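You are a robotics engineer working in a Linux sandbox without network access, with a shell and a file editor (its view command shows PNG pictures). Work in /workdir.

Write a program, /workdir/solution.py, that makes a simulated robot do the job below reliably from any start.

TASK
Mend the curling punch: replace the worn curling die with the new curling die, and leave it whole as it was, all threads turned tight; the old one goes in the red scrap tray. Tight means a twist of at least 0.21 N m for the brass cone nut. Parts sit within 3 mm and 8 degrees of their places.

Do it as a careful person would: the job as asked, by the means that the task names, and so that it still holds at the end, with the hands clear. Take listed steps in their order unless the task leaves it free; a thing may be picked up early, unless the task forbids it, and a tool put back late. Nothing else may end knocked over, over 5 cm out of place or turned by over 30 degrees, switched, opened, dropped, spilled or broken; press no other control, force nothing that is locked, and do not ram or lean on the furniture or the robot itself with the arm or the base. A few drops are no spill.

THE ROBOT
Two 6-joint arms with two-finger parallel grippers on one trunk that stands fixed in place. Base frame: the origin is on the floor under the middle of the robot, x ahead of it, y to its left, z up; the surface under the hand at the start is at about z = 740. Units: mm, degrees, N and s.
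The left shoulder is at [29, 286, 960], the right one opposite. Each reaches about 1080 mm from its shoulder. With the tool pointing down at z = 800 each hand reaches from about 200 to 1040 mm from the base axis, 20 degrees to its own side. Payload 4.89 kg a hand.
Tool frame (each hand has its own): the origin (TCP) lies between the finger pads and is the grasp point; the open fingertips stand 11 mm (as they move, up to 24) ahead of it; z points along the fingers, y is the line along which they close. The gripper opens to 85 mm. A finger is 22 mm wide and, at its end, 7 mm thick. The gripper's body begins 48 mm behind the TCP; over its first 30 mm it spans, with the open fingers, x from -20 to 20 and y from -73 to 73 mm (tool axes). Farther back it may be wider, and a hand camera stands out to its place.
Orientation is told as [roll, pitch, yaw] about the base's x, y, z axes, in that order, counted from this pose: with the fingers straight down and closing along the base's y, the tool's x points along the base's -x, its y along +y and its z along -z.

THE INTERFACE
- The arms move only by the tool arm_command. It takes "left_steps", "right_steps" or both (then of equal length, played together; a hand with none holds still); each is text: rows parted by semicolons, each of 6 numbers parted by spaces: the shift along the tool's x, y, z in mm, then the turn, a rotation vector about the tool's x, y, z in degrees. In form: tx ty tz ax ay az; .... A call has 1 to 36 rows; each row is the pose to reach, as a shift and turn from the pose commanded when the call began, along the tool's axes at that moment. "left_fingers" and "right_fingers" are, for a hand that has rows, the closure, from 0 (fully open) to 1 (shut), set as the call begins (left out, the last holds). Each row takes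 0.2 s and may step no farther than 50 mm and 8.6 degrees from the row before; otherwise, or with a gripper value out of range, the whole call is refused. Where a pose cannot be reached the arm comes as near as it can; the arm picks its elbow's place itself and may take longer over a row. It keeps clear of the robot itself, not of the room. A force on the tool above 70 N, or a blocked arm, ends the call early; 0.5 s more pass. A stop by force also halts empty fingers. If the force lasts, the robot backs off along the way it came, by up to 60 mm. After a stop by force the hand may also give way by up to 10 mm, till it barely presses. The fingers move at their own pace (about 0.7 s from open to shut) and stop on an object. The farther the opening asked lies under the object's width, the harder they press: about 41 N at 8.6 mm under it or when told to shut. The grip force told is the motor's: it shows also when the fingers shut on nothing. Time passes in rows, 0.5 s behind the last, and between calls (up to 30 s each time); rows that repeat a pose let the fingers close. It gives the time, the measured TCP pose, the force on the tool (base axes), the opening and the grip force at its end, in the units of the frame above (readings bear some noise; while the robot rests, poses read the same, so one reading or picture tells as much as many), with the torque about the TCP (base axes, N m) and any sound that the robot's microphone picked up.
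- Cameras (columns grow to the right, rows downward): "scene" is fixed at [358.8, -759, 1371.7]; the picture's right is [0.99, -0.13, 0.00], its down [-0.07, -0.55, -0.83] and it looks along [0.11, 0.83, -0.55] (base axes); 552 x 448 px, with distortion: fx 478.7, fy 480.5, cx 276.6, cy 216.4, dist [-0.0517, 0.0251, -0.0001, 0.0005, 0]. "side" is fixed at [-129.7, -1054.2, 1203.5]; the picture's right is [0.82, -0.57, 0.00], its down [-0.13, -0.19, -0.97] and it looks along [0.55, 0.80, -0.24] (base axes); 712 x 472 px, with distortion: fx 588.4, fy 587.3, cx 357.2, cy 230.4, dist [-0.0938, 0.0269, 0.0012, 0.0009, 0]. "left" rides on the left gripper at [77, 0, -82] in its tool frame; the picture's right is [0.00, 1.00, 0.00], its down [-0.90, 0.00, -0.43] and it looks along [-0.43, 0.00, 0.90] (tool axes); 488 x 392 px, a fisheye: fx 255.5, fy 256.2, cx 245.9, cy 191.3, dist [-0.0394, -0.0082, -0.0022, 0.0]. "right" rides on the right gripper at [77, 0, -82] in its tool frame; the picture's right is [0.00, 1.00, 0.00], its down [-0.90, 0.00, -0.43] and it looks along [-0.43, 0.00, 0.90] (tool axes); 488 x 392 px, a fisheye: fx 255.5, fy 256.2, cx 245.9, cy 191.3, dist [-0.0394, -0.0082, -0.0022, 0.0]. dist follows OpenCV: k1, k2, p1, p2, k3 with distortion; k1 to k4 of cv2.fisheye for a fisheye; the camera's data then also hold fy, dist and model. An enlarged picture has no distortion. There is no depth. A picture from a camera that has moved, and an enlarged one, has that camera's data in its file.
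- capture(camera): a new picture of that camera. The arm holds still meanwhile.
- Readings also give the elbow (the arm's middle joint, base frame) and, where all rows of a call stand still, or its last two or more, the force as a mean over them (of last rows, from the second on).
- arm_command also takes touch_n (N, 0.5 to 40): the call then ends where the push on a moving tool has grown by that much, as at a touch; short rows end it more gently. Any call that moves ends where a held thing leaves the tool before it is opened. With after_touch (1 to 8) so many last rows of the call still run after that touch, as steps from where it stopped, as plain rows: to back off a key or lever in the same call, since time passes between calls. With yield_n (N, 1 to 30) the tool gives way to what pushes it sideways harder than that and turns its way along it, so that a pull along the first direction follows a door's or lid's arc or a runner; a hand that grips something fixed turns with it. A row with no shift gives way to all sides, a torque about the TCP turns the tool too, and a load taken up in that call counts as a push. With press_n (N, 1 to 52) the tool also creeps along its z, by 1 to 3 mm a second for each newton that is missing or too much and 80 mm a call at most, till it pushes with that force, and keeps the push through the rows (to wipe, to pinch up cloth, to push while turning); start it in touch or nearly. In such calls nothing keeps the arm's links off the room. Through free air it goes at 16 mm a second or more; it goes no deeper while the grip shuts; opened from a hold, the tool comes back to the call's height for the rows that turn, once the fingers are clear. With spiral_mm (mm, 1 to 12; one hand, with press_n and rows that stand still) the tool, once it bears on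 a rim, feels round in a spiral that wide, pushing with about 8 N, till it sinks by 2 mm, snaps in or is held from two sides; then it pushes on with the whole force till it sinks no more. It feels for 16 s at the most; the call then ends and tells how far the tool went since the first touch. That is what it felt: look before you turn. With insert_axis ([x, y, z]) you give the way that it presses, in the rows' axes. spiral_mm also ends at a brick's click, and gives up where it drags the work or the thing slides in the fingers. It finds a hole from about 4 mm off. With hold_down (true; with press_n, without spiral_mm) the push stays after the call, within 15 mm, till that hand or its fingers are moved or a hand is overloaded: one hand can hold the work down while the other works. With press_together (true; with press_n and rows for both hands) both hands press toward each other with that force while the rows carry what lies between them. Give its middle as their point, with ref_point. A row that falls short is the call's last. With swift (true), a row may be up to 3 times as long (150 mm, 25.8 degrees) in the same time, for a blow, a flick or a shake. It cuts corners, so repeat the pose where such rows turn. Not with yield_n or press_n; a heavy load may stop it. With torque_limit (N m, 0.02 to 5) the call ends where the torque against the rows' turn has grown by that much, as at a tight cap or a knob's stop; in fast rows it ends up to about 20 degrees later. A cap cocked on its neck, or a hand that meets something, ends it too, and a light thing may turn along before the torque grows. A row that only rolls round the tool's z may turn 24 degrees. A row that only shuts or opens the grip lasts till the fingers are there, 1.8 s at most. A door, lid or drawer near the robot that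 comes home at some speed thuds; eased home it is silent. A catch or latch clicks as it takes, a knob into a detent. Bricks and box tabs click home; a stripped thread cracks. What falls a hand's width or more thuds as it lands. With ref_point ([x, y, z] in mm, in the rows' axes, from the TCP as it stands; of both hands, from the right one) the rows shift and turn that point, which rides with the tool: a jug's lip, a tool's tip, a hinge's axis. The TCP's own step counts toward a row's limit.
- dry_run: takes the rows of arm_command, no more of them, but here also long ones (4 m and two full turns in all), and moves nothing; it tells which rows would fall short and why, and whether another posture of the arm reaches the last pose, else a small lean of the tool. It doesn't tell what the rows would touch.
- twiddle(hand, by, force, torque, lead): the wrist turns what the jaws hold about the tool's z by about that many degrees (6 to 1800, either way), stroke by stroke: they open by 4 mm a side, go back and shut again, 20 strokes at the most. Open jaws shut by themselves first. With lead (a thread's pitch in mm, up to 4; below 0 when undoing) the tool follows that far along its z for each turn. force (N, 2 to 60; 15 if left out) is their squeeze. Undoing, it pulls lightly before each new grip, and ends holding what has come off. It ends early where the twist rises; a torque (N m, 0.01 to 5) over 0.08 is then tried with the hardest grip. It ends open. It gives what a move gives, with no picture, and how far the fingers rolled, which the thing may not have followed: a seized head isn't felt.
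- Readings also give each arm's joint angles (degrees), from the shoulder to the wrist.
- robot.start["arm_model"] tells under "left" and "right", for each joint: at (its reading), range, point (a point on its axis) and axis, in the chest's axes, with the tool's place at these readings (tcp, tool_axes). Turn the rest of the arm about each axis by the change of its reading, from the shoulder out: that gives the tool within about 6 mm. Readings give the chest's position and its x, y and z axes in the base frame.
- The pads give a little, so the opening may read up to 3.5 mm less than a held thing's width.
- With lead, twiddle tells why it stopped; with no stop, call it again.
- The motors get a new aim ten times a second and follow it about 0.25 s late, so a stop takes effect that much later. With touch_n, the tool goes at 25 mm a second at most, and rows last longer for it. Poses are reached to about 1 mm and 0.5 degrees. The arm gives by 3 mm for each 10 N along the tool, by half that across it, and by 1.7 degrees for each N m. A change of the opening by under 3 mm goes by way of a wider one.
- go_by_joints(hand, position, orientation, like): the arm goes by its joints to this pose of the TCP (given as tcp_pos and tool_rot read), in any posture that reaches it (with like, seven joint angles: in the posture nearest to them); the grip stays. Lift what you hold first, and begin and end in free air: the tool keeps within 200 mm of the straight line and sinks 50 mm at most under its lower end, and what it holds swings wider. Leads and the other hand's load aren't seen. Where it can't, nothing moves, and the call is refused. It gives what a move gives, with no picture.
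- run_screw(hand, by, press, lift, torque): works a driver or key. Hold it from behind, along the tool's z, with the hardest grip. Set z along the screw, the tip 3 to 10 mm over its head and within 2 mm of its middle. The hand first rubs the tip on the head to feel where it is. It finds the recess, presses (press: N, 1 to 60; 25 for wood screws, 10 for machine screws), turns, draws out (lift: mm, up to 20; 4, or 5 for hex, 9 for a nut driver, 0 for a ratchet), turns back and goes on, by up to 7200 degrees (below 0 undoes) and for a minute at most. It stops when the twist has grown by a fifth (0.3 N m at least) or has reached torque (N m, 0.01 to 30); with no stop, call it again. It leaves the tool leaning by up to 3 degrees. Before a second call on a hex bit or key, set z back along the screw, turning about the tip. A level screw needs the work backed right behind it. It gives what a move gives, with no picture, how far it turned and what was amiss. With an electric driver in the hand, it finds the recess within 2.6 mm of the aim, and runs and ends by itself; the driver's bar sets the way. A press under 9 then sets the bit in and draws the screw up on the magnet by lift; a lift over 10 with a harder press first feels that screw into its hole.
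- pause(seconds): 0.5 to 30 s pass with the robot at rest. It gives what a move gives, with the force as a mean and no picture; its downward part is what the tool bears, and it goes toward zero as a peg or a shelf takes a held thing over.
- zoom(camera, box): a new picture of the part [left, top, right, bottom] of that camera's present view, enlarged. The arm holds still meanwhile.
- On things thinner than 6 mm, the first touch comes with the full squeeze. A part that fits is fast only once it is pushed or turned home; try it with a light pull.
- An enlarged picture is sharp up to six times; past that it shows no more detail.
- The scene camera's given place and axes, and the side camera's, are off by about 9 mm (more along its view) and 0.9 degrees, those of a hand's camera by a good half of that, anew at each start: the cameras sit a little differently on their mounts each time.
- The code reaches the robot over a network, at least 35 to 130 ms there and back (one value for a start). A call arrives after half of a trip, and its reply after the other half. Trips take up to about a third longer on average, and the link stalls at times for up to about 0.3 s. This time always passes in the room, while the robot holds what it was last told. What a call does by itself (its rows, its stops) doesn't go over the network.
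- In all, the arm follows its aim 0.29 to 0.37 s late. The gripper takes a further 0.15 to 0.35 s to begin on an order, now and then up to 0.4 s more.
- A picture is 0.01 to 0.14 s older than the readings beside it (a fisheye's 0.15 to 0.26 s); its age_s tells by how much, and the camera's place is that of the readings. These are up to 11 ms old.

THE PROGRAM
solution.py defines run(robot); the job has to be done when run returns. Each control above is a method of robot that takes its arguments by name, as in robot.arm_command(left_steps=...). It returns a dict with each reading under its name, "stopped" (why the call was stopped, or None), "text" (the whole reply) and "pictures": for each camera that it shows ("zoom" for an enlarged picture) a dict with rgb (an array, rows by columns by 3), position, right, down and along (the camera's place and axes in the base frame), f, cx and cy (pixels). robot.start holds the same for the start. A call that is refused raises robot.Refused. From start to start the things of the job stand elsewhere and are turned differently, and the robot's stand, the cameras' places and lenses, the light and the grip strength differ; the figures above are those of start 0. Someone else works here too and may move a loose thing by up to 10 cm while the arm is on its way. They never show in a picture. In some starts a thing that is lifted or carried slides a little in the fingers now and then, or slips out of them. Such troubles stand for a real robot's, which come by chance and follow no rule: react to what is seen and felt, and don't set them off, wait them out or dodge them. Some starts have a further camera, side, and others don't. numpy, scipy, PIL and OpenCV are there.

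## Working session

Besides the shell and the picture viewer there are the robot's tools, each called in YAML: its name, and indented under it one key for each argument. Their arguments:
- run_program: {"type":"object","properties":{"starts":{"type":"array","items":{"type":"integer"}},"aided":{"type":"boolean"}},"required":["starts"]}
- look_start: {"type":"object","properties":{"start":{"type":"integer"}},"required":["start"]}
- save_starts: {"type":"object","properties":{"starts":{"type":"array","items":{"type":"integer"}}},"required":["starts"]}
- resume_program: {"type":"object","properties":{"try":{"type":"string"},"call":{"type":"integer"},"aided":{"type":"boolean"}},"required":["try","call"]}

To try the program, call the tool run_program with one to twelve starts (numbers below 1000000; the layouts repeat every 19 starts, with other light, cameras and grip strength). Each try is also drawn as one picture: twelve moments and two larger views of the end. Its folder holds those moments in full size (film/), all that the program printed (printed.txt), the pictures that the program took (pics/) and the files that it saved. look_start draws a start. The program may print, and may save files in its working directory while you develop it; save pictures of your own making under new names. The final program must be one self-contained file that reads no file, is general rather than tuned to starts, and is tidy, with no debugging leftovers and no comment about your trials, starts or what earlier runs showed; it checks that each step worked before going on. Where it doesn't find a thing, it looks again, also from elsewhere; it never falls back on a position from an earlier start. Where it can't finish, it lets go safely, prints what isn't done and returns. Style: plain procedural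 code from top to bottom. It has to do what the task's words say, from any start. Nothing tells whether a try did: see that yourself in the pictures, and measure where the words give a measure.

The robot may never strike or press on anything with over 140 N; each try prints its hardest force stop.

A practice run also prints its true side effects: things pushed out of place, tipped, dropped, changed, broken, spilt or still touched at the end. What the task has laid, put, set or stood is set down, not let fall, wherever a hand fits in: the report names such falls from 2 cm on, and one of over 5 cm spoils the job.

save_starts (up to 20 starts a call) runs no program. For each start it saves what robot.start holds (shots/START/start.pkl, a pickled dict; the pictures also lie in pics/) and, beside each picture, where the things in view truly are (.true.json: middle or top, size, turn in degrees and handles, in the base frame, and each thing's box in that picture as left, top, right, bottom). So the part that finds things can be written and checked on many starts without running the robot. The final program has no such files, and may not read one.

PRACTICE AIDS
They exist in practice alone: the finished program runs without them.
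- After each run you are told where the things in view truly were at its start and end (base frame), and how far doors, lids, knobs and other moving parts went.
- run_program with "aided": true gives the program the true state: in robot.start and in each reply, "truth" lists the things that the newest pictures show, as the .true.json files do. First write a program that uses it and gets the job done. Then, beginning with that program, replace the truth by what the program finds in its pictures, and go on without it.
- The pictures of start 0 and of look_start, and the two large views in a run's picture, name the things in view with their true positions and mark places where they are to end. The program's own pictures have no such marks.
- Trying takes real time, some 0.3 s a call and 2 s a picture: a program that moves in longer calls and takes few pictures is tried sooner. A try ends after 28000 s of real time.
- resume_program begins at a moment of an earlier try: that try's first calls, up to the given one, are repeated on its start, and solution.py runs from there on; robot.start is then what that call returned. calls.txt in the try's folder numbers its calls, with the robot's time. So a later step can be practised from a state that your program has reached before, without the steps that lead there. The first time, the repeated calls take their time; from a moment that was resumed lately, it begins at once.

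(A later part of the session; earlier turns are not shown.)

```bash
cd /workdir && sed -n 1,420p src/d_work.py
```

```text
# ---------------------------------------------------------------- getting about

LOOKOUT, TRAVEL, HOVER = 390.0, 190.0, 70.0
ANY_YAW = np.arange(-180, 180, 15)


def clear_height(start, end):
    """How high the hand must go to pass over all that stands between these places."""
    if S.bench.heights is None:
        return LOOKOUT
    near = apart(S.bench.points[..., None, :], np.linspace(start[:2], end[:2], 12)).min(-1) < 95
    return max(TRAVEL, S.bench.heights[near].max(initial=0) + 45)


def in_reach_over(place, height):
    return at_height(place, min(height, ceiling(place)))


def travel(place, yaw, height=TRAVEL, opening=None):
    """Go up clear of all that stands on the way, across, and down to this height over the place."""
    if apart(place, S.aim) > 20:
        level = max(height, clear_height(S.aim, place))
        if S.aim[2] < in_reach_over(S.aim, level)[2] - 3:
            move(in_reach_over(S.aim, level))
        if level > height:
            move(in_reach_over(place, level), yaw, opening=opening)
    move(in_reach_over(place, height), yaw, opening=opening)


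def hand_points(*corners):
    return [[x * ahead, y * side, z] for ahead in (-1, 0, 1) for side in (-1, 1) for x, y, z in corners]


def crowding(place, axes, opening, ignore=0.0):
    """How cramped the hand and wrist are among the things on the bench: 0 with room to spare, about 20 with none."""
    tips = hand_points((11, opening / 2 + 7, 22), (11, opening / 2 - 4, 22))
    body = hand_points((13, opening / 2 + 22, -8), (20, 73, -35), (20, 50, -35), (20, 16, -48), (27, 27, -78),
                       (38, 8, -78), (38, 38, -130)) + [[x, y, -62] for x in (55, 80, 100) for y in (-22, 0, 22)]
    wrist = place - WRIST_UP * axes[:, 2]
    aside = turned(middle_yaw(wrist) * UP)[:, 1]
    back = np.cross(aside, axes[:, 2])
    back = WRIST_BACK * back / np.linalg.norm(back)
    joints = wrist + np.array([0 * back, back, back + arm_side() * WRIST_ASIDE * aside])
    heights, distance, total = S.bench.heights, apart(S.bench.points, place), 0.0
    near = (heights > 0) & (distance < 160) & (S.bench.known | (distance > ignore))
    tips, body = place + tips @ axes.T, place + body @ axes.T
    for points, radius, cells, margin, worst in ((tips, 0, near, 16, 6), (tips, 1, near & S.bench.known, 6, 16),
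                                                 (body, 0, near, 20, 20), (joints, 58, heights > 60, 20, 20)):
        gaps = apart(points[:, None], S.bench.points[cells]) - radius
        gap = gaps[S.table + heights[cells] + 6 > points[:, 2:] - radius].min(initial=margin)
        total += worst * (1 - gap / margin) ** 2
    return total


def usable_yaws(place, yaws):
    """Those of these yaws that the last joint allows at this place."""
    middle = middle_yaw(place)
    return [middle + turn for turn in wrapped(np.asarray(yaws) - middle) if abs(turn) <= 150]


def stance(axis):
    """The nearest way for a part to rest: upright, upside down or on its side."""
    level = axis * ([0, 0, 1] if abs(axis[2]) > 0.6 else [1, 1, 0])
    return level / np.linalg.norm(level)


def square_lean(yaw):
    """The lean of the hand, within bounds, that makes the held part stand square."""
    axis = tool_axes(yaw) @ S.hold.axes[:, 2] if S.held else UP
    lean = np.degrees(np.cross(axis, stance(axis)))
    return lean * 20 / max(20, np.linalg.norm(lean))


def clear_yaw(place, opening, yaws=ANY_YAW, ignore=0.0):
    """Of these yaws, a near one that leaves the hand most room low over this place, and how cramped it is."""
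    options = [(yaw, crowding(at_height(place, 24), tool_axes(yaw, square_lean(yaw)), opening, ignore))
               for yaw in usable_yaws(place, yaws)]
    return min(options, key=lambda option: 40 * option[1] + abs(option[0] - S.yaw))


def choose_hand(place):
    """Work with the hand on this side and draw the other away."""
    hand, other = ("left", "right") if place[1] > -30 else ("right", "left")
    if hand != S.hand:
        take_hand(other)
        move(in_reach_over(S.aim, LOOKOUT))
        move(at_height([450, 520 * arm_side()], LOOKOUT), 0)
        take_hand(hand)
        move(in_reach_over(S.aim, LOOKOUT), opening=FULL_OPENING)


# ---------------------------------------------------------------- finding things

def punch_places():
    """Likely places of the punch: by the first pictures, then by looking along the bench."""
    yield from punch_guesses([as_view(picture) for picture in S.robot.start["pictures"].values()], [600, 0], 500)
    for place in ([480, 0], [480, 300], [480, -300], [750, 150], [750, -150]):
        choose_hand(place)
        travel(place, 0, LOOKOUT)
        yield from punch_guesses([wide_view()], place, 300)[:1]


def measure_stud():
    """Place the stud and the hand's camera by views from several sides; tells whether enough of them agree."""
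    views, pixels, middle = [], [], middle_yaw(S.stud)

    def misfit(values):
        off = [(project(view, values[6:], values[:6]) - pixel) / view.scale / 0.1 for view, pixel in zip(views, pixels)]
        return np.r_[np.ravel(off), values[:3] / 4, values[3:6] / 0.5, (values[8] - S.table - STUD_TIP) / 4]

    for yaw, lean, offset in ((-middle, 0, [0, 0, 260]), (0, 0, [0, 0, 130]), (0, 20, [0, 0, 50]), (0, -20, [0, 0, 50]),
                              (70, 0, [25, -75, 50]), (0, 0, [85, 0, 50]), (-70, 0, [25, 75, 50]), (0, 0, [0, 0, 35])):
        if not views and offset[2] < 100:
            return False
        move(S.stud, middle + yaw, turned(middle * UP) @ [lean, 0, 0], pivot=offset, step=25)
        view = close_view(S.stud - 15 * UP, 45)
        tip = find_stud(view, S.stud, 18)
        if tip is not None:
            views.append(view)
            pixels.append(project(view, tip))
            result = least_squares(misfit, np.r_[S.mount, S.stud])
            S.mount, S.stud = result.x[:6], result.x[6:]
    return len(views) >= 6 and np.abs(result.fun[:-7]).max() < 8


def find_punch():
    for guess in punch_places():
        choose_hand(guess)
        if ceiling(guess) < LOOKOUT:
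            continue
        S.mount = np.zeros(6)
        travel(guess, 0, LOOKOUT)
        for foot in punch_guesses([wide_view()], guess, 70)[:1]:
            S.stud = at_height(foot, STUD_TIP)
            if measure_stud():
                S.table = S.stud[2] - STUD_TIP
                NUT.place = CONE.place = WORN.place = S.stud
                return
    raise Trouble("the punch was not found")


def lookouts():
    """Wide views of the bench round the punch, each from another side; they keep the map up to date."""
    for shift, yaw in (([0, 0], 0), ([110, 60], 0), ([-40, 170], -40), ([-40, -170], 40), ([-80, 0], 0)):
        if ceiling(S.stud[:2] + shift) > LOOKOUT - 50:
            travel(S.stud[:2] + shift, yaw, LOOKOUT)
            view = wide_view()
            S.tray = find_tray(view) or S.tray
            map_bench(view)
            yield view


def survey():
    return next(lookouts())


def part_places(part):
    """Where the part may be: where it was last, then what the wide views show, and last on the spindle."""
    if part.place is not None:
        yield part.place
    for view in lookouts():
        for guess in part_guesses(view, part):
            if ceiling(guess) > TRAVEL - 40 and (height_at(guess) < 100 or apart(guess, S.stud) < 66):
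                yield guess
    yield S.stud


def on_punch(place):
    return apart(place, S.stud) < 10


def in_tray(place):
    return from_tray_middle(place) < 40


def look_at(part, guess, reach):
    """Look for the part, any way up, within reach of the guess; tells whether it is there."""
    if on_punch(guess):
        floors, reach, searches = part.floors, 4, [(0,), (10,)]
    else:
        floors = [TRAY_FLOOR] if in_tray(guess) else [0, PLATE] if apart(guess, S.stud) < 65 else [0]
        searches = [(0, 180), (97 if part is CONE else 90,), (12, 25, 40, 60, 78, 106, 122, 140, 155, 168)]
    view = close_view(at_height(guess, np.mean(floors) + part.half), np.hypot(part.radius, part.half) + reach + 4)
    if colours(view)[part.colour].sum() / view.scale ** 2 < 1.5 * part.radius * part.half:
        return False
    poses = []
    for tilts in searches:
        poses.append(fit_resting(view, part, guess, floors, reach, tilts))
        if poses[-1].match > 0.8:
            break
    best = max(poses, key=lambda pose: pose.match)
    if best.match > 0.58:
        part.pose, part.place = best, best.middle
    return best.match > 0.58


# ---------------------------------------------------------------- taking and setting down

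def note_hold(part):
    """The fingers have shut on the part as it was last seen, and have turned it square to their pads."""
    place, axes = tool_pose()
    S.held, S.width, part.place = part, float(reading("grip_width")), None
    turn = axes.T @ part.pose.axes
    if S.width < 2 * part.half + 2 or abs(turn[1, 2]) > 0.8:
        turn = turned([np.copysign(90, -turn[1, 2]), 0, 0])
    else:
        square = turn[:, 2] * [1, 0, 1]
        turn = turned(np.degrees(np.cross(turn[:, 2], square / np.linalg.norm(square)))) @ turn
    S.hold = SimpleNamespace(middle=(part.pose.middle - place) @ axes * [1, 0, 1], axes=turn)


def least_width(part):
    """Between fingers that shut on the part as it rests: one on its side may be taken end to end."""
    return 2 * (part.radius if abs(part.pose.axes[2, 2]) > 0.6 else part.half)


def grip(part):
    """Shut the fingers; tells whether they have the part."""
    if least_width(part) - 7 < set_opening(0) < 2 * part.radius + 3:
        note_hold(part)
    return S.held is not None


def release(opening):
    """Let go, and note how the part is left."""
    place, axes = tool_pose()
    part, S.held = S.held, None
    part.place = place + axes @ S.hold.middle
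    part.pose = SimpleNamespace(middle=part.place, axes=axes @ S.hold.axes)
    set_opening(opening)


def lift():
    """Raise the hand as it leans; on the spindle, with a feel for anything that sticks."""
    lean = turn_between(tool_axes(S.yaw), S.axes)
    if S.aim[2] > S.table + TRAVEL - 3:
        return
    if apart(S.aim, S.stud) > 25:
        move(in_reach_over(S.aim, TRAVEL), lean=lean, step=20)
    elif move(at_height(S.aim, TRAVEL), lean=lean, step=5, touch=20):
        raise Trouble("the hand is caught on the spindle")


def grip_place(part, way):
    """Where the TCP takes the part, so that the shut fingertips just clear what the part rests on."""
    along = way.axes[:, 2]
    back = fingertip(least_width(part)) + 2.5 - rest_height(part, part.pose.axes[:, 2])
    return part.place - back * along + 11 * np.hypot(*along[:2]) * UP


def way_to_grip(part, yaw, tilt):
    """A grip and its cost: best is straight down and square across the part, then end to end."""
    lean = tilt_lean(yaw, tilt)
    axes = tool_axes(yaw, lean)
    skew = np.arcsin(min(abs(part.pose.axes[:, 2] @ axes[:, 1]), 1))
    width = sum(rest_height(part, [np.cos(skew), 0, side * np.sin(skew)]) for side in (-1, 1))
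    cost = min(20 * skew, 7 + 20 * (np.pi / 2 - skew)) + abs(tilt) / 5 + abs(yaw - S.yaw) / 60
    return SimpleNamespace(yaw=yaw, lean=lean, axes=axes, opening=width + 14, cost=cost)


def choose_grip(part, failed):
    """The plainest grip that has room, is within reach and has not failed before; None if there is none."""
    if on_punch(part.place):
        return way_to_grip(part, S.yaw, 0)
    axis = part.pose.axes[:, 2]
    yaws = usable_yaws(part.place, ANY_YAW + (heading(axis) if abs(axis[2]) < 0.995 else S.yaw))
    ways = [way_to_grip(part, yaw, tilt) for yaw in yaws for tilt in (0, 12, -12, 24, -24, 35, -35)]
    for way in ways:
        way.cost += crowding(grip_place(part, way), way.axes, way.opening, ignore=part.radius + 12)
        way.cost += 8 * sum(np.linalg.norm(turn_between(way.axes, old.axes)) < 25 for old in failed)
    for way in sorted(ways, key=lambda way: way.cost):
        poses = [(grip_place(part, way) + rise * UP, way.axes) for rise in (60, 0)]
        if way.cost < 40 and within_reach(S.aim, way.yaw, poses):
            return way
    return None


def hover_height(part):
    return max(HOVER, part.place[2] - S.table + part.radius + 34)


def reach_for(part, way):
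    """Come down with a feel for anything in the way, look once more from near by, and grip."""
    move([*grip_place(part, way)[:2], S.aim[2]], way.yaw, way.lean, way.opening)
    if not on_punch(part.place):
        if move(at_height(S.aim, hover_height(part)), lean=way.lean, step=5, touch=8):
            return False
        if not look_at(part, part.place, 8):
            return False
        move([*grip_place(part, way)[:2], S.aim[2]], lean=way.lean)
    place = grip_place(part, way)
    move(place, lean=way.lean, step=5, touch=6)
    return S.aim[2] < place[2] + 9 and grip(part)


def take(part):
    """Find the part, grip it as it lies and lift it clear of everything."""
    failed = []
    for guess in part_places(part):
        yaw = 0 if on_punch(guess) else clear_yaw(guess, part.opening, ignore=part.radius + 12)[0]
        travel(guess, yaw, clear_height(guess, guess), part.opening)
        if not look_at(part, guess, 20):
            continue
        if on_punch(part.place) and part is NUT:
            return unscrew_nut()
        way = choose_grip(part, failed)
        if way is None:
            continue
        if reach_for(part, way):
            return lift()
        failed.append(way)
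        set_opening(way.opening)
        lift()
    raise Missing("the %s was not found or could not be gripped" % part.name)


def look_in_hand():
    """See how the part sits in the fingers, for it may have slid; tells whether that could be made out."""
    settle()
    check_grip()
    part, least = S.held, 0.36 if S.held is NUT else 0.48
    pose = fit_held(close_view(held_middle(), np.hypot(part.radius, part.half) + 16), part, S.hold)
    if pose.match > least:
        S.hold = pose
    return pose.match > least


def held_middle():
    place, axes = tool_pose()
    return place + axes @ S.hold.middle


def bring(middle, yaw, **options):
    """Move the held part's middle to this place, with the part standing square."""
    return move(middle, yaw, square_lean(yaw), pivot=S.hold.middle, **options)


def set_down(place, floor, opening):
    """Lower the held part till it stands and let go; False if it is seen to stand on something higher."""
    part = S.held
    look_in_hand()
    bring(at_height(place, floor + part.radius + 36), S.yaw, step=25)
    rest = at_height(place, floor + rest_height(part, S.axes @ S.hold.axes[:, 2]))
    if not (bring(rest + 8 * UP, S.yaw, step=4, touch=4) or bring(rest - 15 * UP, S.yaw, step=1.5, touch=4)):
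        raise Trouble("the %s did not come to stand" % part.name)
    if held_middle()[2] > rest[2] + 10 and look_in_hand() and held_middle()[2] > rest[2] + 10:
        lift()
        return False
    release(opening)
    return True


def look_back(part):
    """Draw the open hand up from the part just set down; tells whether it is there."""
    move(at_height(S.aim, hover_height(part)), step=12)
    return look_at(part, part.place, 10)


def bare_spots():
    """Bare places with room for the hand; best are those near the punch, well inside the bench and the reach."""
    bench, distance = S.bench, apart(S.bench.points, S.stud)
    openness = ndimage.gaussian_filter(bench.bare.astype(float), 70 / 4, mode="constant")
    margin = body_margin(bench.points)
    scores = np.minimum(bench.room, 65) + 100 * openness - 0.12 * distance + 0.4 * np.minimum(margin, 100)
    usable = (bench.room > 45) & (distance > 110) & (margin > 20) & (ceiling(bench.points) > TRAVEL)
    return peaks(bench.points, scores * usable, 0, 55, 16)


def put_at(spot, yaw, opening):
    """Set the held part down on this spot, if it is still bare."""
    travel(spot, yaw)
    points = grid(spot, 44, 4)
    looks = seen_from_above(wide_view(), points)
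    inside = looks["seen"] & (apart(points, spot) < 44)
    return looks["green"][inside].sum() >= 0.85 * inside.sum() and set_down(spot, 0, opening)


def put_on_bench(part):
    for spot in bare_spots():
        yaw, cramped = clear_yaw(spot, part.opening)
        if cramped < 4 and put_at(spot, yaw, part.opening):
            return look_back(part)
    raise Trouble("there is no bare place for the %s" % part.name)


def tray_yaw():
    return clear_yaw(S.tray.place, 68, S.tray.yaw + np.arange(45, 360, 90))[0]


def tray_stands():
    """Look at the tray from just beside it; tells whether it is still where it was."""
    yaw, last = tray_yaw(), S.tray
    travel(last.place + turned(yaw * UP) @ [25, 0, 0], yaw)
    S.tray = find_tray(wide_view())
    return S.tray is not None and apart(last.place, S.tray.place) < 10


def put_in_tray(part):
    for attempt in range(5):
        if S.tray is None and not any(S.tray for _ in lookouts()):
            break
        if tray_stands():
            travel(S.tray.place, tray_yaw())
            if set_down(S.tray.place, TRAY_FLOOR, 68):
                return look_back(part) and scrapped()
    raise Trouble("the scrap tray was not found or would not take the die")


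def scrapped():
    """Whether a view of the bench shows the worn die in the tray."""
    return any(in_tray(guess) for view in islice(lookouts(), 2) for guess in part_guesses(view, WORN))


# ---------------------------------------------------------------- standing a fallen part up

TILTS = (-35, 55)
```

```bash
cd /workdir && sed -n 420,900p src/d_work.py
```

```text
def turning_places(part):
    """Bare spots, each with a yaw at which the hand has the room and the reach to tilt both ways."""
    options = []
    for rank, spot in enumerate(bare_spots()):
        for yaw in usable_yaws(spot, ANY_YAW):
            leans = [tool_axes(yaw, tilt_lean(yaw, tilt)) for tilt in TILTS]
            cramped = max(crowding(at_height(spot, 26), axes, part.opening) for axes in leans)
            options.append((2 * cramped + rank, cramped, spot, yaw, leans))
    for _, cramped, spot, yaw, leans in sorted(options, key=lambda option: option[0]):
        poses = [(at_height(spot, 5) - back * axes[:, 2], axes) for axes in leans + leans[:1] for back in (45, 0)]
        if cramped < 8 and within_reach(at_height(spot, TRAVEL), yaw, poses):
            yield spot, yaw


def quarter_turn(part, spot, heights, tilts):
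    """Grip the part at one tilt and stand it down at the other; heights: of its middle, before and after."""
    downs = [np.array([-np.sin(t), 0, np.cos(t)]) for t in np.radians(tilts)]
    middle = fingertip(2 * part.radius) * UP + sum(
        down * max(11 * abs(down[0]) + 2 - height, -8) for down, height in zip(downs, heights))
    first, second = (tilt_lean(S.yaw, tilt) for tilt in tilts)
    move(at_height(spot, heights[0] + 8), lean=first, pivot=middle, step=5)
    move(at_height(spot, heights[0]), lean=first, pivot=middle, step=2, touch=5)
    if not grip(part):
        raise Trouble("the %s got away while it was being turned" % part.name)
    clear = at_height(spot, np.hypot(*heights) + 6)
    move(clear, lean=first, pivot=middle, step=5)
    move(clear, lean=second, pivot=middle)
    move(at_height(spot, heights[1] - 6), lean=second, pivot=middle, step=1.5, touch=4)
    release(2 * part.radius + 10)


def stand_up(part):
    """Set the held part down and turn it upright by quarter turns; the open fingers keep it from rolling off."""
    for spot, yaw in turning_places(part):
        if put_at(spot, yaw, 2 * part.radius + 10):
            axis = S.hold.axes[:, 2]
            upside_down = stance(S.axes @ axis)[2] < 0
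            if upside_down:
                quarter_turn(part, spot, (part.half, part.radius), TILTS)
            quarter_turn(part, spot, (part.radius, part.half), TILTS if upside_down or axis[0] > 0 else TILTS[::-1])
            return move(at_height(S.aim, HOVER + 20), step=12)
    raise Trouble("there is no room to turn the %s over" % part.name)


def pick(part):
    """Take the part so that it hangs upright in the fingers; the scrap may hang any way."""
    for attempt in range(6):
        take(part)
        _, sideways, downward = S.hold.axes[:, 2]
        if downward < -0.96 or part is WORN:
            return
        if downward < -0.6 or abs(sideways) > 0.7:
            put_on_bench(part)
        else:
            stand_up(part)
    raise Trouble("the %s could not be stood upright" % part.name)


# ---------------------------------------------------------------- the spindle

THREAD, HOME, NUT_HOLD = 7.0, 3.0, 19.0
TIGHT, TIGHT_ENOUGH = 0.35, 0.27


def measure_seat():
    for yaw in (0, 25, -25):
        travel(S.stud, yaw, opening=FULL_OPENING)
        S.seat_spin = find_seat(close_view(at_height(S.stud, 70), 24))
        if S.seat_spin is not None:
            return
    raise Trouble("the bare seat of the die is not seen")


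def put_on_spindle(part):
    """Lower the held part over the spindle down to its seat; the nut only down to its thread."""
    seat = at_height(S.stud, part.seat + (THREAD if part is NUT else 0))
    yaw = np.clip(S.yaw, -30, 30)
    travel(S.stud, yaw)
    for attempt in range(5):
        if not look_in_hand():
            raise Trouble("the %s does not sit in the fingers as it should" % part.name)
        if len(part.flats):
            yaw += wrapped(S.seat_spin - heading(tool_axes(yaw) @ S.hold.axes[:, 0]), 60)
        if attempt == 0:
            bring(at_height(S.stud, STUD_TIP + part.half + 14), yaw, step=5)
        else:
            bring([*S.stud[:2], held_middle()[2]], yaw, step=1)
        bring(seat - 4 * UP, yaw, step=2, touch=5)
        if held_middle()[2] > seat[2] + 2:
            send([np.zeros(6)] * 2, press_n=10, spiral_mm=3)
            aim_at_reading()
            bring(seat - 4 * UP, yaw, step=2, touch=5)
        if held_middle()[2] < seat[2] + 2:
            release(part.opening)
            move(at_height(S.aim, TRAVEL), step=10)
            return look_at(part, seat, 4) and (abs(part.place[2] - seat[2]) < 3 or part is NUT)
        move(S.aim + 5 * UP, step=2)
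    raise Trouble("the %s does not go down the spindle" % part.name)


def nut_height():
    """Look how far the nut stands over the height that it has when it is home."""
    set_opening(NUT.opening)
    move(at_height(S.stud, TRAVEL), step=10)
    home = at_height(S.stud, NUT.seat)
    pose = rough_pose(close_view(home + 3 * UP, 28), NUT, home, np.eye(3), np.outer(np.arange(-3, 12, 0.25), UP))
    if pose.match < 0.3:
        raise Trouble("the nut is not seen on the stud")
    NUT.pose, NUT.place = pose, pose.middle
    return pose.middle[2] - home[2]


def grip_nut(turn):
    """Swing the open hand to this turn of its last joint and grip the nut on the stud."""
    yaw = middle_yaw(S.stud) + turn
    set_opening(42)
    if abs(yaw - S.yaw) > 1:
        roll(yaw - S.yaw, pace=24)
    trust_reading()
    if move(NUT.place + NUT_HOLD * UP, yaw, step=4, touch=8) or abs(set_opening(0) - 2 * NUT.radius) > 4:
        raise Trouble("the nut could not be gripped on the stud")


def nut_holds():
    """Try the gripped nut with a light pull."""
    send([[0, 0, -rise, 0, 0, 0] for rise in (1, 2, 3, 3, 3, 3)])
    pull = -reading("ft_force")[2]
    send([[0, 0, sink, 0, 0, 0] for sink in (1.5, 3)])
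    return pull > 3


def unscrew_nut():
    """Turn the nut back, stroke by stroke, till it lifts off the stud."""
    nut_height()
    for stroke in range(12):
        grip_nut(-150)
        if roll(300, rise=300 / 360):
            raise Trouble("the nut does not turn")
        NUT.place[2] += 300 / 360
        if not nut_holds():
            note_hold(NUT)
            if not move(at_height(S.aim, TRAVEL), step=2, touch=8):
                return
            S.held, NUT.place = None, NUT.pose.middle
    raise Trouble("the nut does not come off")


def tighten_nut():
    """Turn on slowly till the twist rises, then by small steps till three of them in a row read tight."""
    S.twist, twists = 0.0, [0.0, 0.0]
    grip_nut(75)
    if roll(-68, pace=2, torque_limit=0.2):
        while S.twist < TIGHT and len(twists) < 25:
            roll(-3)
            twists.append(reading("ft_torque")[2])
            S.twist = max(S.twist, np.mean(twists[-3:]))
    return nut_height() < HOME and S.twist > TIGHT_ENOUGH


def screw_nut_on():
    """Turn the nut on, stroke by stroke, and tighten it; False if it jams before it is home."""
    nut_height()
    for stroke in range(16):
        grip_nut(150)
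        before = S.yaw
        if stroke < 2:
            stopped = roll(-300, press_n=4, torque_limit=0.12)
            S.aim[2] = reading("tcp_pos")[2]
        else:
            stopped = roll(-300, rise=-300 / 360, torque_limit=0.12)
        turn = before - S.yaw
        NUT.place[2] = max(NUT.place[2] - turn / 360, S.table + NUT.seat)
        if stopped and nut_height() < HOME:
            if tighten_nut():
                return True
        elif turn < 45:
            break
    return False


def put_nut_on(part):
    return put_on_spindle(part) and screw_nut_on()


# ---------------------------------------------------------------- the job

def back_off():
    """After a mishap: open the hand if it is empty, and raise it."""
    if S.held is None:
        set_opening(76)
    lift()


def carry(part, put):
    """Pick the part and put it; begin anew if it is lost on the way or does not end as it should."""
    reason = "it did not end where it should"
    for attempt in range(12):
        try:
            if S.held:
                put_on_bench(S.held)
            pick(part)
            if put(part):
                return
        except Missing:
            raise
        except (Trouble, S.robot.Refused) as trouble:
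            reason = trouble
            print("Trying again: %s." % trouble)
            if S.held is None and part.place is None and apart(S.aim, S.stud) < 40:
                part.place = S.stud
            with suppress(Trouble):
                back_off()
    raise Trouble(reason)


def take_nut_off():
    survey()
    carry(NUT, put_on_bench)


def take_cone_off():
    survey()
    carry(CONE, put_on_bench)


def scrap_worn_die():
    survey()
    try:
        carry(WORN, put_in_tray)
    except Missing:
        if not scrapped():
            raise


def fit_new_die():
    measure_seat()
    carry(NEW, put_on_spindle)


def fit_cone():
    survey()
    carry(CONE, put_on_spindle)


def fit_and_tighten_nut():
    survey()
    carry(NUT, put_nut_on)


def check_scrap_tray():
    if not scrapped():
        carry(WORN, put_in_tray)


def lower_here(part):
    move(at_height(S.aim, 20), step=5, touch=4)
    release(part.opening)


def let_go():
    """Stand what is still held on the bench, or failing that on what is under it, and draw the hand back."""
    for put in (put_on_bench, lower_here):
        with suppress(Trouble, S.robot.Refused):
            if S.held:
                put(S.held)
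    with suppress(Trouble, S.robot.Refused):
        back_off()


def begin(robot):
    S.robot, S.reply, S.rested = robot, robot.start, None
    S.hand, S.held, S.tray, S.table, S.mount, S.stud = None, None, None, 740.0, np.zeros(6), np.zeros(3)
    S.bench = SimpleNamespace(heights=None, seen=False, bare=False, pale=False)
    NEW.place = None


def run(robot):
    begin(robot)
    steps = [find_punch, take_nut_off, take_cone_off, scrap_worn_die, fit_new_die, fit_cone, fit_and_tighten_nut,
             check_scrap_tray]
    for number, step in enumerate(steps):
        try:
            step()
        except (Trouble, robot.Refused) as trouble:
            let_go()
            left = ", ".join(todo.__name__.replace("_", " ") for todo in steps[number:])
            print("Stopped: %s. Not done: %s." % (trouble, left))
            return
    print("The punch is mended; the nut bore a twist of %.2f N m." % S.twist)
```

```bash
cd /workdir && cat src/b_vision.py src/c_shapes.py; cat ed.py; cat src/x_near.py; cat src/dev.py
```

```text
# ---------------------------------------------------------------- colours and edges

def sample(image, pixels):
    """Image values at these pixels; zero outside the picture."""
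    pixels = np.asarray(pixels, np.float32)
    values = cv2.remap(image, pixels.reshape(-1, pixels.shape[-2], 2), None, cv2.INTER_LINEAR)
    return values.reshape(pixels.shape[:-1] + image.shape[2:])


def grid(centre, half, pitch):
    steps = np.arange(-half, half + pitch / 2, pitch)
    x, y = np.meshgrid(steps, steps, indexing="ij")
    return np.stack([x, y, np.zeros_like(x)], -1) + centre


def band(values, low, high, soft):
    return np.clip(np.minimum(values - low, high - values) / soft + 0.5, 0, 1)


def colours(view):
    """How much each pixel looks like each material, with the bench's green as the reference."""
    if "colours" not in view.known:
        image = cv2.GaussianBlur(view.rgb.astype(np.float32), (0, 0), 0.7)
        logs, glare = np.log(image + 4), band(image[..., :2].min(-1), 240, 999, 10)
        red, blue, light = logs[..., 0] - logs[..., 1], logs[..., 2] - logs[..., 1], logs[..., 1]
        bench = (red < -0.1) & (red > -0.4) & (blue < -0.02) & (blue > -0.35) & (light > 3.7)
        if bench.mean() > 0.02:
            red, blue = red - np.median(red[bench]) - 0.2, blue - np.median(blue[bench]) - 0.165
        light = light - (np.median(light[bench]) if bench.mean() > 0.02 else 4.6)
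        found = {
            "green": band(red, -0.42, -0.1, 0.04) * band(blue, -0.38, -0.04, 0.04) * band(light, -1.1, 0.6, 0.2),
            "pale": band(red, -0.1, 0.2, 0.05) * band(blue, -0.42, 0.16, 0.05) * band(light, -0.5, 9, 0.3),
            "steel": band(red, -0.1, 0.1, 0.05) * band(blue, -0.09, 0.16, 0.05) * band(light, -0.5, 9, 0.3),
            "cream": band(red, -0.07, 0.2, 0.05) * band(blue, -0.42, -0.13, 0.06) * band(light, -0.35, 9, 0.3),
            "brass": band(red, -0.02, 0.4, 0.05) * band(blue, -3, -0.3, 0.12) * band(light, -0.5, 9, 0.3),
            "brown": band(red, 0.15, 0.62, 0.1) * band(blue, -0.8, -0.12, 0.06) * band(light, -3, -0.05, 0.3),
            "red": band(red, 0.42, 9, 0.1) * band(blue, -0.18, 0.2, 0.06) * band(light + red, -0.7, 9, 0.3)}
        for name, share in (("pale", 1), ("steel", 0.7), ("brass", 0.7), ("cream", 0.35)):
            found[name] = np.maximum(found[name], share * glare)
        view.known["colours"] = found
    return view.known["colours"]


def slopes(view, blur):
    """The colour gradients along a close view's columns and rows, blurred over so many mm."""
    if ("slopes", blur) not in view.known:
        sigma = max(blur * view.scale, 0.8)
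        image = cv2.GaussianBlur(np.sqrt(view.rgb.astype(np.float32) + 4), (0, 0), sigma)
        view.known["slopes", blur] = [cv2.Sobel(image, cv2.CV_32F, *way, scale=sigma / 8) for way in ((1, 0), (0, 1))]
    return view.known["slopes", blur]


def edge_field(view, blur):
    """Each pixel's edge direction as a doubled angle, of length near 1 on a clear edge."""
    if ("field", blur) not in view.known:
        across, down = slopes(view, blur)
        xx, yy, xy = (across ** 2).sum(-1), (down ** 2).sum(-1), (across * down).sum(-1)
        view.known["field", blur] = np.dstack([xx - yy, 2 * xy]) / (xx + yy + 0.04)[..., None]
    return view.known["field", blur]


def circle(radius, height):
    """Edges are rows of a point and the way the edge runs there."""
    angles = np.linspace(0, 2 * np.pi, int(24 + 1.5 * radius), endpoint=False)
    cos, sin = np.cos(angles), np.sin(angles)
    return np.stack([np.c_[radius * cos, radius * sin, height + 0 * cos], np.c_[-sin, cos, 0 * cos]], 1)


def line(start, end, count):
    """The middle stretch of a straight edge."""
    way = np.subtract(end, start)
    return np.array([[start + t * way, way / np.linalg.norm(way)] for t in np.linspace(0.125, 0.875, count)])


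def hexagon(across, height):
    """It has a corner on the x axis."""
    corners = [turned(angle * UP) @ [across / np.sqrt(3), 0, height] for angle in range(0, 361, 60)]
    return np.concatenate([line(start, end, 9) for start, end in zip(corners, corners[1:])])


def placed(edges, centre, axes=np.eye(3)):
    return edges @ axes.T + [centre, np.zeros(3)]


def normals(view, edges):
    way = project(view, edges[:, 0] + edges[:, 1]) - project(view, edges[:, 0] - edges[:, 1])
    return way[:, ::-1] * [1, -1] / (np.linalg.norm(way, axis=1, keepdims=True) + 1e-6)


def agreement(view, edges, shifts=np.zeros(3), blur=0.25):
    """How well the picture's edges run along these edges (up to 1), for each shift of them."""
    normal = normals(view, edges)
    wanted = np.c_[normal[:, 0] ** 2 - normal[:, 1] ** 2, 2 * normal[:, 0] * normal[:, 1]]
    seen = sample(edge_field(view, blur), project(view, edges[:, 0] + np.reshape(shifts, (-1, 1, 3))))
    return np.einsum("spk,pk->s", seen, wanted) / len(edges)


def best_shift(view, edges, shifts, blur):
    scores = agreement(view, edges, shifts, blur)
    return scores.max(), np.reshape(shifts, (-1, 3))[scores.argmax()]


def nearest_edges(view, edges, reach):
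    """Where the picture's edges lie beside these: pixels, their normals, and weights per pixel."""
    normal, steps = normals(view, edges), np.linspace(-reach, reach, 41) * view.scale
    pixels = project(view, edges[:, 0])[:, None] + steps[:, None] * normal[:, None]
    across, down = (sample(slope, pixels) for slope in slopes(view, 0.12))
    strength = np.linalg.norm(across * normal[:, None, :1] + down * normal[:, None, 1:], axis=-1)
    peak = strength == ndimage.maximum_filter1d(strength, 3, axis=1)
    peak[:, [0, -1]] = False
    strength = strength * peak * np.exp(-0.7 * (steps / steps[-1]) ** 2)
    best = strength.max(1)
    return pixels[np.arange(len(edges)), strength.argmax(1)], normal, best / (best + 0.15) / view.scale


def fit_edges(view, edges, middle, axes, spread, frame=np.eye(3), reaches=(0.9, 0.5)):
    """Shift and turn a shape till its edges lie on the picture's; spread: how far it may, along the frame's axes."""
    def pose(change):
        return middle + frame @ change[:3], turned(frame @ change[3:]) @ axes

    change = np.zeros(6)
    for reach in reaches:
        pixels, normal, weight = nearest_edges(view, placed(edges, *pose(change)), reach)

        def misfit(trial):
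            off = ((project(view, placed(edges, *pose(trial))[:, 0]) - pixels) * normal).sum(1) * weight / 0.15
            return np.r_[off / np.sqrt(np.sqrt(1 + off ** 2)), trial / spread]

        change = least_squares(misfit, change, max_nfev=15).x
    return pose(change)


# ---------------------------------------------------------------- the things of the job

STUD_TIP = 128.5
PLATE = 10.0
TRAY_FLOOR = 4.0


def make_part(name, colour, side, rings, hexagons, floors):
    """A round part. side (from the bottom up), rings and hexagons are its edges, by size and height over its middle.

    floors: the heights at which it can rest on the spindle, its seat first.
    """
    side = np.array(side, float)
    return SimpleNamespace(
        name=name, colour=colour, side=side, radius=side[:, 0].max(), half=side[-1, 1],
        bore=min([radius for radius, _ in rings] + [across / np.sqrt(3) for across, _ in hexagons]),
        circles=np.concatenate([circle(*ring) for ring in [*side, *rings]]),
        flats=np.reshape([hexagon(*hole) for hole in hexagons], (-1, 2, 3)),
        floors=floors, seat=floors[0] + side[-1, 1], opening=2 * side[:, 0].max() + 18, pose=None, place=None)


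DIE = ([(28.2, -8), (29, -7.2), (29, 7.5), (28.5, 8)], [(22.28, 8), (26.15, 8)], [(18.8, 8), (18.8, -6.4), (22, -8)])
NEW = make_part("new die", "steel", *DIE, floors=(62, 77))
WORN = make_part("worn die", "brown", *DIE, floors=(62, 77))
CONE = make_part("pilot cone", "cream", [(21, -17), (22, -16), (18.9, 15.8), (17.53, 17)],
                 [(7.1, 17), (6.32, 16.1), (6.32, -16.1), (7.1, -17)], [], floors=(78, 109))
NUT = make_part("brass cone nut", "brass", [(11.1, -9), (11.1, -3), (15.5, -1.9), (15.5, 7.5), (11, 9)],
                [(5.6, 9), (4.5, 7.8), (4.5, -7.8), (5.6, -9)], [], floors=(112, 119))


def at_height(place, height):
    return np.array([place[0], place[1], S.table + height])


def apart(first, second):
    return np.linalg.norm(np.asarray(first)[..., :2] - np.asarray(second)[..., :2], axis=-1)


def heading(vector):
    return np.degrees(np.arctan2(vector[1], vector[0]))


def seen_from_above(view, points):
    """The materials at these points; 'seen' tells which are not hidden by the hand or its load."""
    pixels, local = project(view, points), (points - view.position) @ view.axes
    seen = sample(np.ones(view.rgb.shape[:2], np.float32), pixels) > 0.99
    seen &= local[..., 1] < (-0.04 if S.held else 0.12) * local[..., 2]
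    return dict({name: sample(image, pixels) * seen for name, image in colours(view).items()}, seen=seen)


def mean_over(image, mask):
    return cv2.filter2D(image.astype(np.float32), -1, (mask / mask.sum()).astype(np.float32),
                        borderType=cv2.BORDER_CONSTANT)


def peaks(points, scores, least, spacing, most=4):
    """The best few places, best first."""
    found, scores = [], scores.copy()
    while len(found) < most and scores.max() > least:
        found.append(points[np.unravel_index(scores.argmax(), scores.shape)])
        scores[apart(points, found[-1]) < spacing] = 0
    return found


def punch_likeness(view, feet):
    """For each place on the bench: does the view show brass over cream over brown over steel there?"""
    facing = np.arctan2(*np.moveaxis((view.position - feet)[..., 1::-1], -1, 0))
    layers = {"brass": [(9, 130), (14, 124)], "cream": [(19.5, 106), (21, 90)],
              "brown": [(27, 78), (29, 71)], "steel": [(33, 8), (20, 25)]}
    score = 1.0
    for colour, rings in layers.items():
        points = [feet + np.stack([radius * np.cos(facing + turn), radius * np.sin(facing + turn),
                                   0 * facing + height], -1) for radius, height in rings for turn in (-0.8, 0, 0.8)]
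        found = np.mean([sample(colours(view)[colour], project(view, p)) for p in points], 0)
        score = score * (found + (0.4 if colour == "steel" else 0.01))
    return score


def punch_guesses(views, around, reach):
    feet = grid(at_height(around, 0), reach, 4)
    scores = [ndimage.gaussian_filter(ndimage.maximum_filter(punch_likeness(view, feet), 5), 2) for view in views]
    return peaks(feet, np.sum(scores, 0), 0.03, 50)


def find_stud(view, guess, reach):
    """The stud's tip, a grey disc in the middle of the brass nut; None if it does not show."""
    points = grid(guess, reach + 11, 0.25)
    logs = np.log(sample(view.rgb.astype(np.float32), project(view, points)) + 4)
    yellow = band(logs[..., 1] - logs[..., 2], 0.2, 9, 0.15) * band(logs[..., 0] - logs[..., 1], -0.05, 0.45, 0.1)
    radii = apart(grid(np.zeros(3), 10, 0.25), np.zeros(3))
    found = peaks(points, mean_over(yellow, (radii > 4) & (radii < 10)) - mean_over(yellow, radii < 2.6), 0.6, 99)
    if not found:
        return None
    score, shift = best_shift(view, placed(circle(3, 0), found[0]), grid(np.zeros(3), 1.8, 0.2), 0.25)
    if score < 0.6:
        return None
    return fit_edges(view, circle(3, 0), found[0] + shift, np.eye(3), [1, 1, 0.01, 0.01, 0.01, 0.01])[0]


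def find_seat(view):
    """The turn of the bare hexagon that carries the die; None if it does not show."""
    foot, shifts = at_height(S.stud, 0), grid(np.zeros(3), 0.8, 0.2)
    edges, tries = np.concatenate([hexagon(18, 62), hexagon(18, 73), hexagon(15, 76.5)]), []
    for spin in range(0, 60, 2):
        axes = turned(spin * UP)
        near = edges[edges[:, 0, :2] @ ((view.position - foot) @ axes)[:2] > 0]
        tries.append((*best_shift(view, placed(near, foot, axes), shifts, 0.25), near, axes))
    match, shift, near, axes = max(tries, key=lambda t: t[0])
    if match < 0.55:
        return None
    return heading(fit_edges(view, near, foot + shift, axes, [0.5, 0.5, 0.5, 0.01, 0.01, 2])[1][:, 0])


def find_tray(view):
    """The tray's middle and yaw; None if too little of it shows."""
    points = grid(at_height(S.stud, 11), 330, 2)
    looks, offsets = seen_from_above(view, points), grid(np.zeros(3), 90, 2)
    best = (0.3, None)
    for yaw in range(0, 90, 3):
        size = np.abs(offsets @ turned(yaw * UP)).max(-1)
        scores = (mean_over(looks["red"] - looks["green"], size < 52)
                  - 0.5 * mean_over(looks["red"], (size > 53) & (size < 63)))
        if scores.max() > best[0]:
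            best = scores.max(), SimpleNamespace(place=peaks(points, scores, 0, 999)[0], yaw=yaw)
    return best[1]


def part_guesses(view, part):
    """Places where the view shows a patch of the part's colour and size."""
    points = grid(at_height(S.stud, 2 * part.half), 380, 2)
    looks, radii = seen_from_above(view, points), apart(grid(np.zeros(3), part.radius + 18, 2), np.zeros(3))
    own, ring = looks[part.colour], (radii > part.radius + 6) & (radii < part.radius + 18)
    scores = (mean_over(own, (radii > part.bore) & (radii < 0.8 * part.radius))
              * mean_over(0.4 + 0.6 * np.maximum(looks["green"], looks["red"]) - 0.4 * own, ring)
              * (1 - 0.3 * mean_over(own, radii < part.bore - 2)))
    return peaks(points, scores * (apart(points, S.stud) > 15 + part.radius), 0.1, part.radius + 20)


def outline(part, eye, flats=True):
    """The part's edges that show from this eye, both in the part's own axes."""
    edges = [part.circles, part.flats] if flats else [part.circles]
    longest = np.diff(part.side[:, 1]).argmax()
    (low_radius, low), (high_radius, high) = part.side[longest:longest + 2]
    slope = (high_radius - low_radius) / (high - low)
    grazing = (low_radius + slope * (eye[2] - low)) / max(np.hypot(*eye[:2]), 1)
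    for sign in (-1, 1) if abs(grazing) < 1 else ():
        axes = turned(np.degrees(np.arctan2(eye[1], eye[0]) + sign * np.arccos(grazing)) * UP)
        edges.append(line(axes @ [low_radius, 0, low], axes @ [high_radius, 0, high], int((high - low) / 1.5)))
    edges = np.concatenate(edges)
    sight = (eye - edges[:, 0]) / np.linalg.norm(eye)
    x, y, z = np.moveaxis(edges[:, 0] + np.multiply.outer(np.geomspace(1, 30, 14), sight), -1, 0)
    outer = np.interp(z, part.side[:, 1], part.side[:, 0], 0, 0) - 0.15
    return edges[~((np.hypot(x, y) > part.bore + 0.15) & (np.hypot(x, y) < outer)).any(0)]


def with_colour(view, part, pose):
    """A pose's match with the colour counted in: it must fill the shape, and should end at the shape's rim."""
    points = outline(part, (view.position - pose.middle) @ pose.axes)[:, 0] @ pose.axes.T + pose.middle
    shape = np.zeros(view.rgb.shape[:2], np.uint8)
    cv2.fillConvexPoly(shape, cv2.convexHull(np.int32(project(view, points).round())), 1)
    rims = [band(cv2.distanceTransform(side, cv2.DIST_L2, 3) / view.scale, 0.4, 2, 0.2) for side in (shape, 1 - shape)]
    fill, within, outside = (np.average(colours(view)[part.colour], weights=area + 1e-9) for area in [shape] + rims)
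    return (pose.match + 0.4 * (within - outside)) * band(fill, 0.5, 9, 0.2)


def rough_pose(view, part, middle, axes, shifts):
    """The part turned like this, at the shift that suits the view best."""
    edges = outline(part, (view.position - middle) @ axes, flats=False)
    match, shift = best_shift(view, placed(edges, middle, axes), shifts, 0.55)
    return SimpleNamespace(middle=middle + shift, axes=axes, match=match)


def fine_pose(view, part, pose, spread, frame=np.eye(3)):
    """Settle a rough pose on the view's edges, and find the turn of a die's hole."""
    middle, axes = pose.middle, pose.axes
    edges = outline(part, (view.position - middle) @ axes, flats=False)
    middle, axes = fit_edges(view, edges, middle, axes, spread, frame, reaches=(1.3, 0.8))
    if len(part.flats):
        axes = max((axes @ turned(spin * UP) for spin in range(0, 60, 3)), key=lambda trial: agreement(
            view, placed(outline(part, (view.position - middle) @ trial), middle, trial), blur=0.4)[0])
    edges = outline(part, (view.position - middle) @ axes)
    middle, axes = fit_edges(view, edges, middle, axes, spread, frame, reaches=(0.7, 0.5))
    return SimpleNamespace(middle=middle, axes=axes, match=agreement(view, placed(edges, middle, axes), blur=0.4)[0])


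def rest_height(part, axis):
    """Of the part's middle over what it rests on."""
    return max(part.side[:, 0] * np.hypot(*axis[:2]) - part.side[:, 1] * axis[2])


def fit_resting(view, part, guess, floors, reach, tilts):
    """The pose that suits the view best, of a part that rests near the guess with its axis at one of these tilts."""
    shifts, poses = grid(np.zeros(3), reach, 1.0), []
    for tilt in tilts:
        count = 1 + int(np.sin(np.radians(tilt)) * (48 if abs(tilt - 90) < 10 else 24))
        stances = [turned(360 * k / count * UP) @ turned([0, tilt, 0]) for k in range(count)]
        for floor in floors:
            middle = at_height(guess, floor + rest_height(part, stances[0][:, 2]))
            tries = [rough_pose(view, part, middle, axes, shifts) for axes in stances]
            matches = np.array([pose.match for pose in tries])
            tops = np.flatnonzero(matches == ndimage.maximum_filter1d(matches, 3, mode="wrap"))
            give = 4 if tilt % 180 else 0.05
            poses += [fine_pose(view, part, tries[k], [1.5, 1.5, give / 8, give, give, 4])
                      for k in sorted(tops, key=lambda k: -matches[k])[:3]]
    for pose in poses:
        pose.match = with_colour(view, part, pose)
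    return max(poses, key=lambda pose: pose.match)


def fit_held(view, part, expected):
    """The same for the part in the fingers, in the tool's frame: it may have slid or swung between the pads."""
    place, frame = view.tool
    slide = fingertip(2 * part.radius) + rest_height(part, expected.axes[:, 2]) - expected.middle[2]
    shifts = np.outer(np.arange(-8, max(slide, 4), 0.6), frame[:, 2])
    tries = []
    for tilt in range(-21, 22, 3):
        for across in np.arange(-8, 8.1, 0.8):
            middle = place + frame @ (expected.middle + [across, 0, 0])
            pose = rough_pose(view, part, middle, frame @ turned([0, tilt, 0]) @ expected.axes, shifts)
            tries.append((pose.match - 0.003 * abs(tilt) - 0.015 * abs(across), pose))
    pose = fine_pose(view, part, max(tries, key=lambda t: t[0])[1], [0.3, 0.7, 1.5, 0.3, 3, 3], frame)
    pose.middle, pose.axes = (pose.middle - place) @ frame, frame.T @ pose.axes
    return pose


def from_tray_middle(points):
    """The distance from the tray's middle, counted square like the tray itself."""
    if S.tray is None:
        return np.full(np.shape(points)[:-1], np.inf)
    return np.abs((points - S.tray.place) @ turned(S.tray.yaw * UP))[..., :2].max(-1)


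def map_bench(view):
    """Bring up to date where the bench is bare, and how high the things on it may be (the leaflet leans back)."""
    bench = S.bench
    bench.points = grid(at_height(S.stud, 0), 380, 4)
    looks = seen_from_above(view, bench.points)
    bench.seen = looks["seen"] | bench.seen
    bench.bare = np.where(looks["seen"], looks["green"] > 0.3, bench.bare)
    bench.pale = np.where(looks["seen"], looks["pale"] > 0.4, bench.pale)
    bench.room = 4 * ndimage.distance_transform_edt(bench.bare)
    from_stud, from_tray = apart(bench.points, S.stud), from_tray_middle(bench.points)
    nearest_seen = tuple(ndimage.distance_transform_edt(~bench.seen, return_indices=True)[1])
    pale = ndimage.binary_propagation(ndimage.binary_dilation(bench.bare, iterations=2) & bench.pale,
                                      mask=bench.pale[nearest_seen] & (from_stud > 66))
    pale = ndimage.binary_closing(np.pad(pale, 12, "edge"), iterations=12)[12:-12, 12:-12]
    leaning = np.minimum(20 + 2.4 * 4 * ndimage.distance_transform_edt(~bench.bare), 270)
    heights = np.where(pale & (from_stud > 66), leaning, 24) * ~bench.bare[nearest_seen]
    bench.heights = np.select([from_stud < 17, from_stud < 24, from_stud < 31, from_tray < 44, from_tray < 52],
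                              [STUD_TIP + 2, 114, 80, 0, 22], heights)
    bench.known = (from_stud < 31) | (from_tray < 52)


def height_at(place):
    return S.bench.heights.flat[apart(S.bench.points, place).argmin()]
A,B,C,D='src/a_motion.py','src/b_vision.py','src/c_shapes.py','src/d_work.py'
def sub(f, old, new):
    s=open(f).read(); assert s.count(old)==1,(f,old,s.count(old)); open(f,'w').write(s.replace(old,new))
def cut(f, start, end, new):
    s=open(f).read(); i=s.index(start); j=s.index(end,i); open(f,'w').write(s[:i]+new+s[j:])

def _drop(part, rng):
    survey(); pick(part)
    for k in range(40):
        ang = rng.uniform(-180, 180); d = part.radius + rng.uniform(34, 50)
        spot = at_height(S.stud + turned(ang * UP) @ [d, 0, 0], 30 + part.radius)
        yaw = usable_yaws(spot, [ang, ang + 180]); yaw = yaw[rng.integers(len(yaw))]
        tilt = max((-35, 50), key=lambda t: -tool_axes(yaw, tilt_lean(yaw, t))[:, 2] @ (spot - S.stud) * 1.0)
        lean = tilt_lean(yaw, tilt); axes = tool_axes(yaw, lean)
        if crowding(spot, axes, part.opening) < 8 and within_reach(at_height(spot, TRAVEL), yaw, [(spot, axes)]): break
    travel(spot, yaw); move(S.aim, yaw, lean); move(spot, yaw, lean, step=5, touch=6)
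    release(part.opening); lift(); part.place = None
    log('DROPPED', part.name, d, ang, tilt)
def _run(robot):
    begin(robot); rng = np.random.default_rng(int(abs(robot.start['left_tcp_pos'][0] * 10)))
    find_punch(); take_nut_off()
    for part in (NUT, CONE, NUT, CONE, NEW):
        try:
            _drop(part, rng); carry(part, put_on_bench); print('recovered', part.name)
        except Trouble as t: print('FAILED', part.name, t); let_go()


# ---- development harness
import pickle as _pk, time as _tm, builtins as _bi, sys as _sys, traceback as _tb
def _short(ts):
    return ' | '.join('%s %d %d %d y%d t%d' % (t['name'][:5], *t['centre'], t['yaw'], t['tilt']) for t in ts or [] if 'centre' in t and ('cone' in t['name'] or 'die' in t['name'] or 'tray' in t['name']))
class _Proxy:
    def __init__(s, robot):
        s._r = robot; s.start = robot.start; s.Refused = robot.Refused; s.truth = robot.start.get('truth'); s.n = 0
        s.f = open('log.txt', 'w'); s.t0 = _tm.time()
        _pk.dump(dict(robot.start), open('start.pkl', 'wb'))
    def __getattr__(s, name):
        def call(**kw):
            r = getattr(s._r, name)(**kw); s.n += 1
            fr = _sys._getframe(1); names = []
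            while fr and len(names) < 6:
                if fr.f_code.co_name not in ('send', 'call', 'run', '<module>', '<listcomp>', '<genexpr>') and not fr.f_code.co_name.startswith('_'): names.append(fr.f_code.co_name)
                fr = fr.f_back
            h = getattr(S, 'hand', 'left') or 'left'
            if r.get('truth') and r.get('pictures'): s.truth = r['truth']
            who = '<'.join(names[:4])
            if name in ('zoom', 'capture'):
                pic = list(r['pictures'].values())[0]
                st = {k: v for k, v in S.__dict__.items() if k in ('mount', 'stud', 'table', 'tray', 'seat_spin', 'hold')}
                _pk.dump(dict(pic=pic, who=names, reply={k: v for k, v in S.reply.items() if k not in ('pictures', 'truth')}, truth=r.get('truth'), hand=h, camera=kw['camera'], mount=getattr(S, 'mount', None), state=st, held=S.held and S.held.name), open('v%03d.pkl' % s.n, 'wb'))
                s.f.write('#%d %s %s %s\n' % (s.n, name, who, _short(r.get('truth'))))
            elif name == 'dry_run': s.f.write('#%d dry %s %s\n' % (s.n, who, r['text'][:130]))
            elif name != 'pause' or 'tighten' in who or r.get('stopped') or 'sound' in r['text']:
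                extra = [l for l in r['text'].split('\n') if not l.startswith(('left_', 'right_', 'chest', 'clock', 'left joints', 'right joints'))]
                s.f.write('#%d %s t=%s p=%s r=%s F=%s T=%s w=%s g=%s %s\n' % (s.n, who, r.get('clock'), r.get(h + '_tcp_pos'), r.get(h + '_tool_rot'), r.get(h + '_ft_force'), r.get(h + '_ft_torque'), r.get(h + '_grip_width'), r.get(h + '_gripper_force'), ' '.join(extra).replace('the force on the tool changed by as much as was asked', 'TOUCH').split('; the commanded')[0][:200]))
            s.f.flush()
            return r
        return call
def log(*a):
    np.set_printoptions(precision=2, suppress=True, linewidth=200)
    _bi.print('   >>', *a, file=S.robot.f, flush=True)
def _fmt(r):
    if isinstance(r, SimpleNamespace): return ' '.join('%s=%s' % (k, _fmt(v[:, 2] if k == 'axes' else v)) for k, v in r.__dict__.items() if k not in ('part', 'pose') and not (k == 'axes' and hasattr(r, 'cost')))
    if isinstance(r, (list, tuple)): return '[' + ', '.join(_fmt(x) for x in r) + ']'
    if isinstance(r, (float, np.floating)): return '%.2f' % r
    if isinstance(r, np.ndarray): return str(np.round(r, 2).tolist())
    return str(r)
def _wrap(name, after=None):
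    f = globals().get(name)
    if f is None: return
    def _w(*a, **k):
        r = f(*a, **k); log(name, *[x.name for x in a if hasattr(x, 'name')], _fmt(r), after() if after else ''); return r
    _w.__name__ = name
    globals()[name] = _w
for _n in 'fit_resting fit_held find_tray part_guesses punch_guesses clear_yaw nut_height nut_holds scrapped choose_grip'.split(): _wrap(_n)
_wrap('measure_stud', lambda: _fmt([S.stud, S.mount])); _wrap('measure_seat', lambda: _fmt(S.seat_spin))
def print(*a, **k):
    _bi.print(*a, **k); log('PRINT', *a)
_run = run
def run(robot):
    try: _run(_Proxy(robot))
    except Exception: _tb.print_exc(file=_sys.stdout)
    print('robot time', S.reply.get('clock'), 'real %.0f' % (_tm.time() - S.robot.t0))
```

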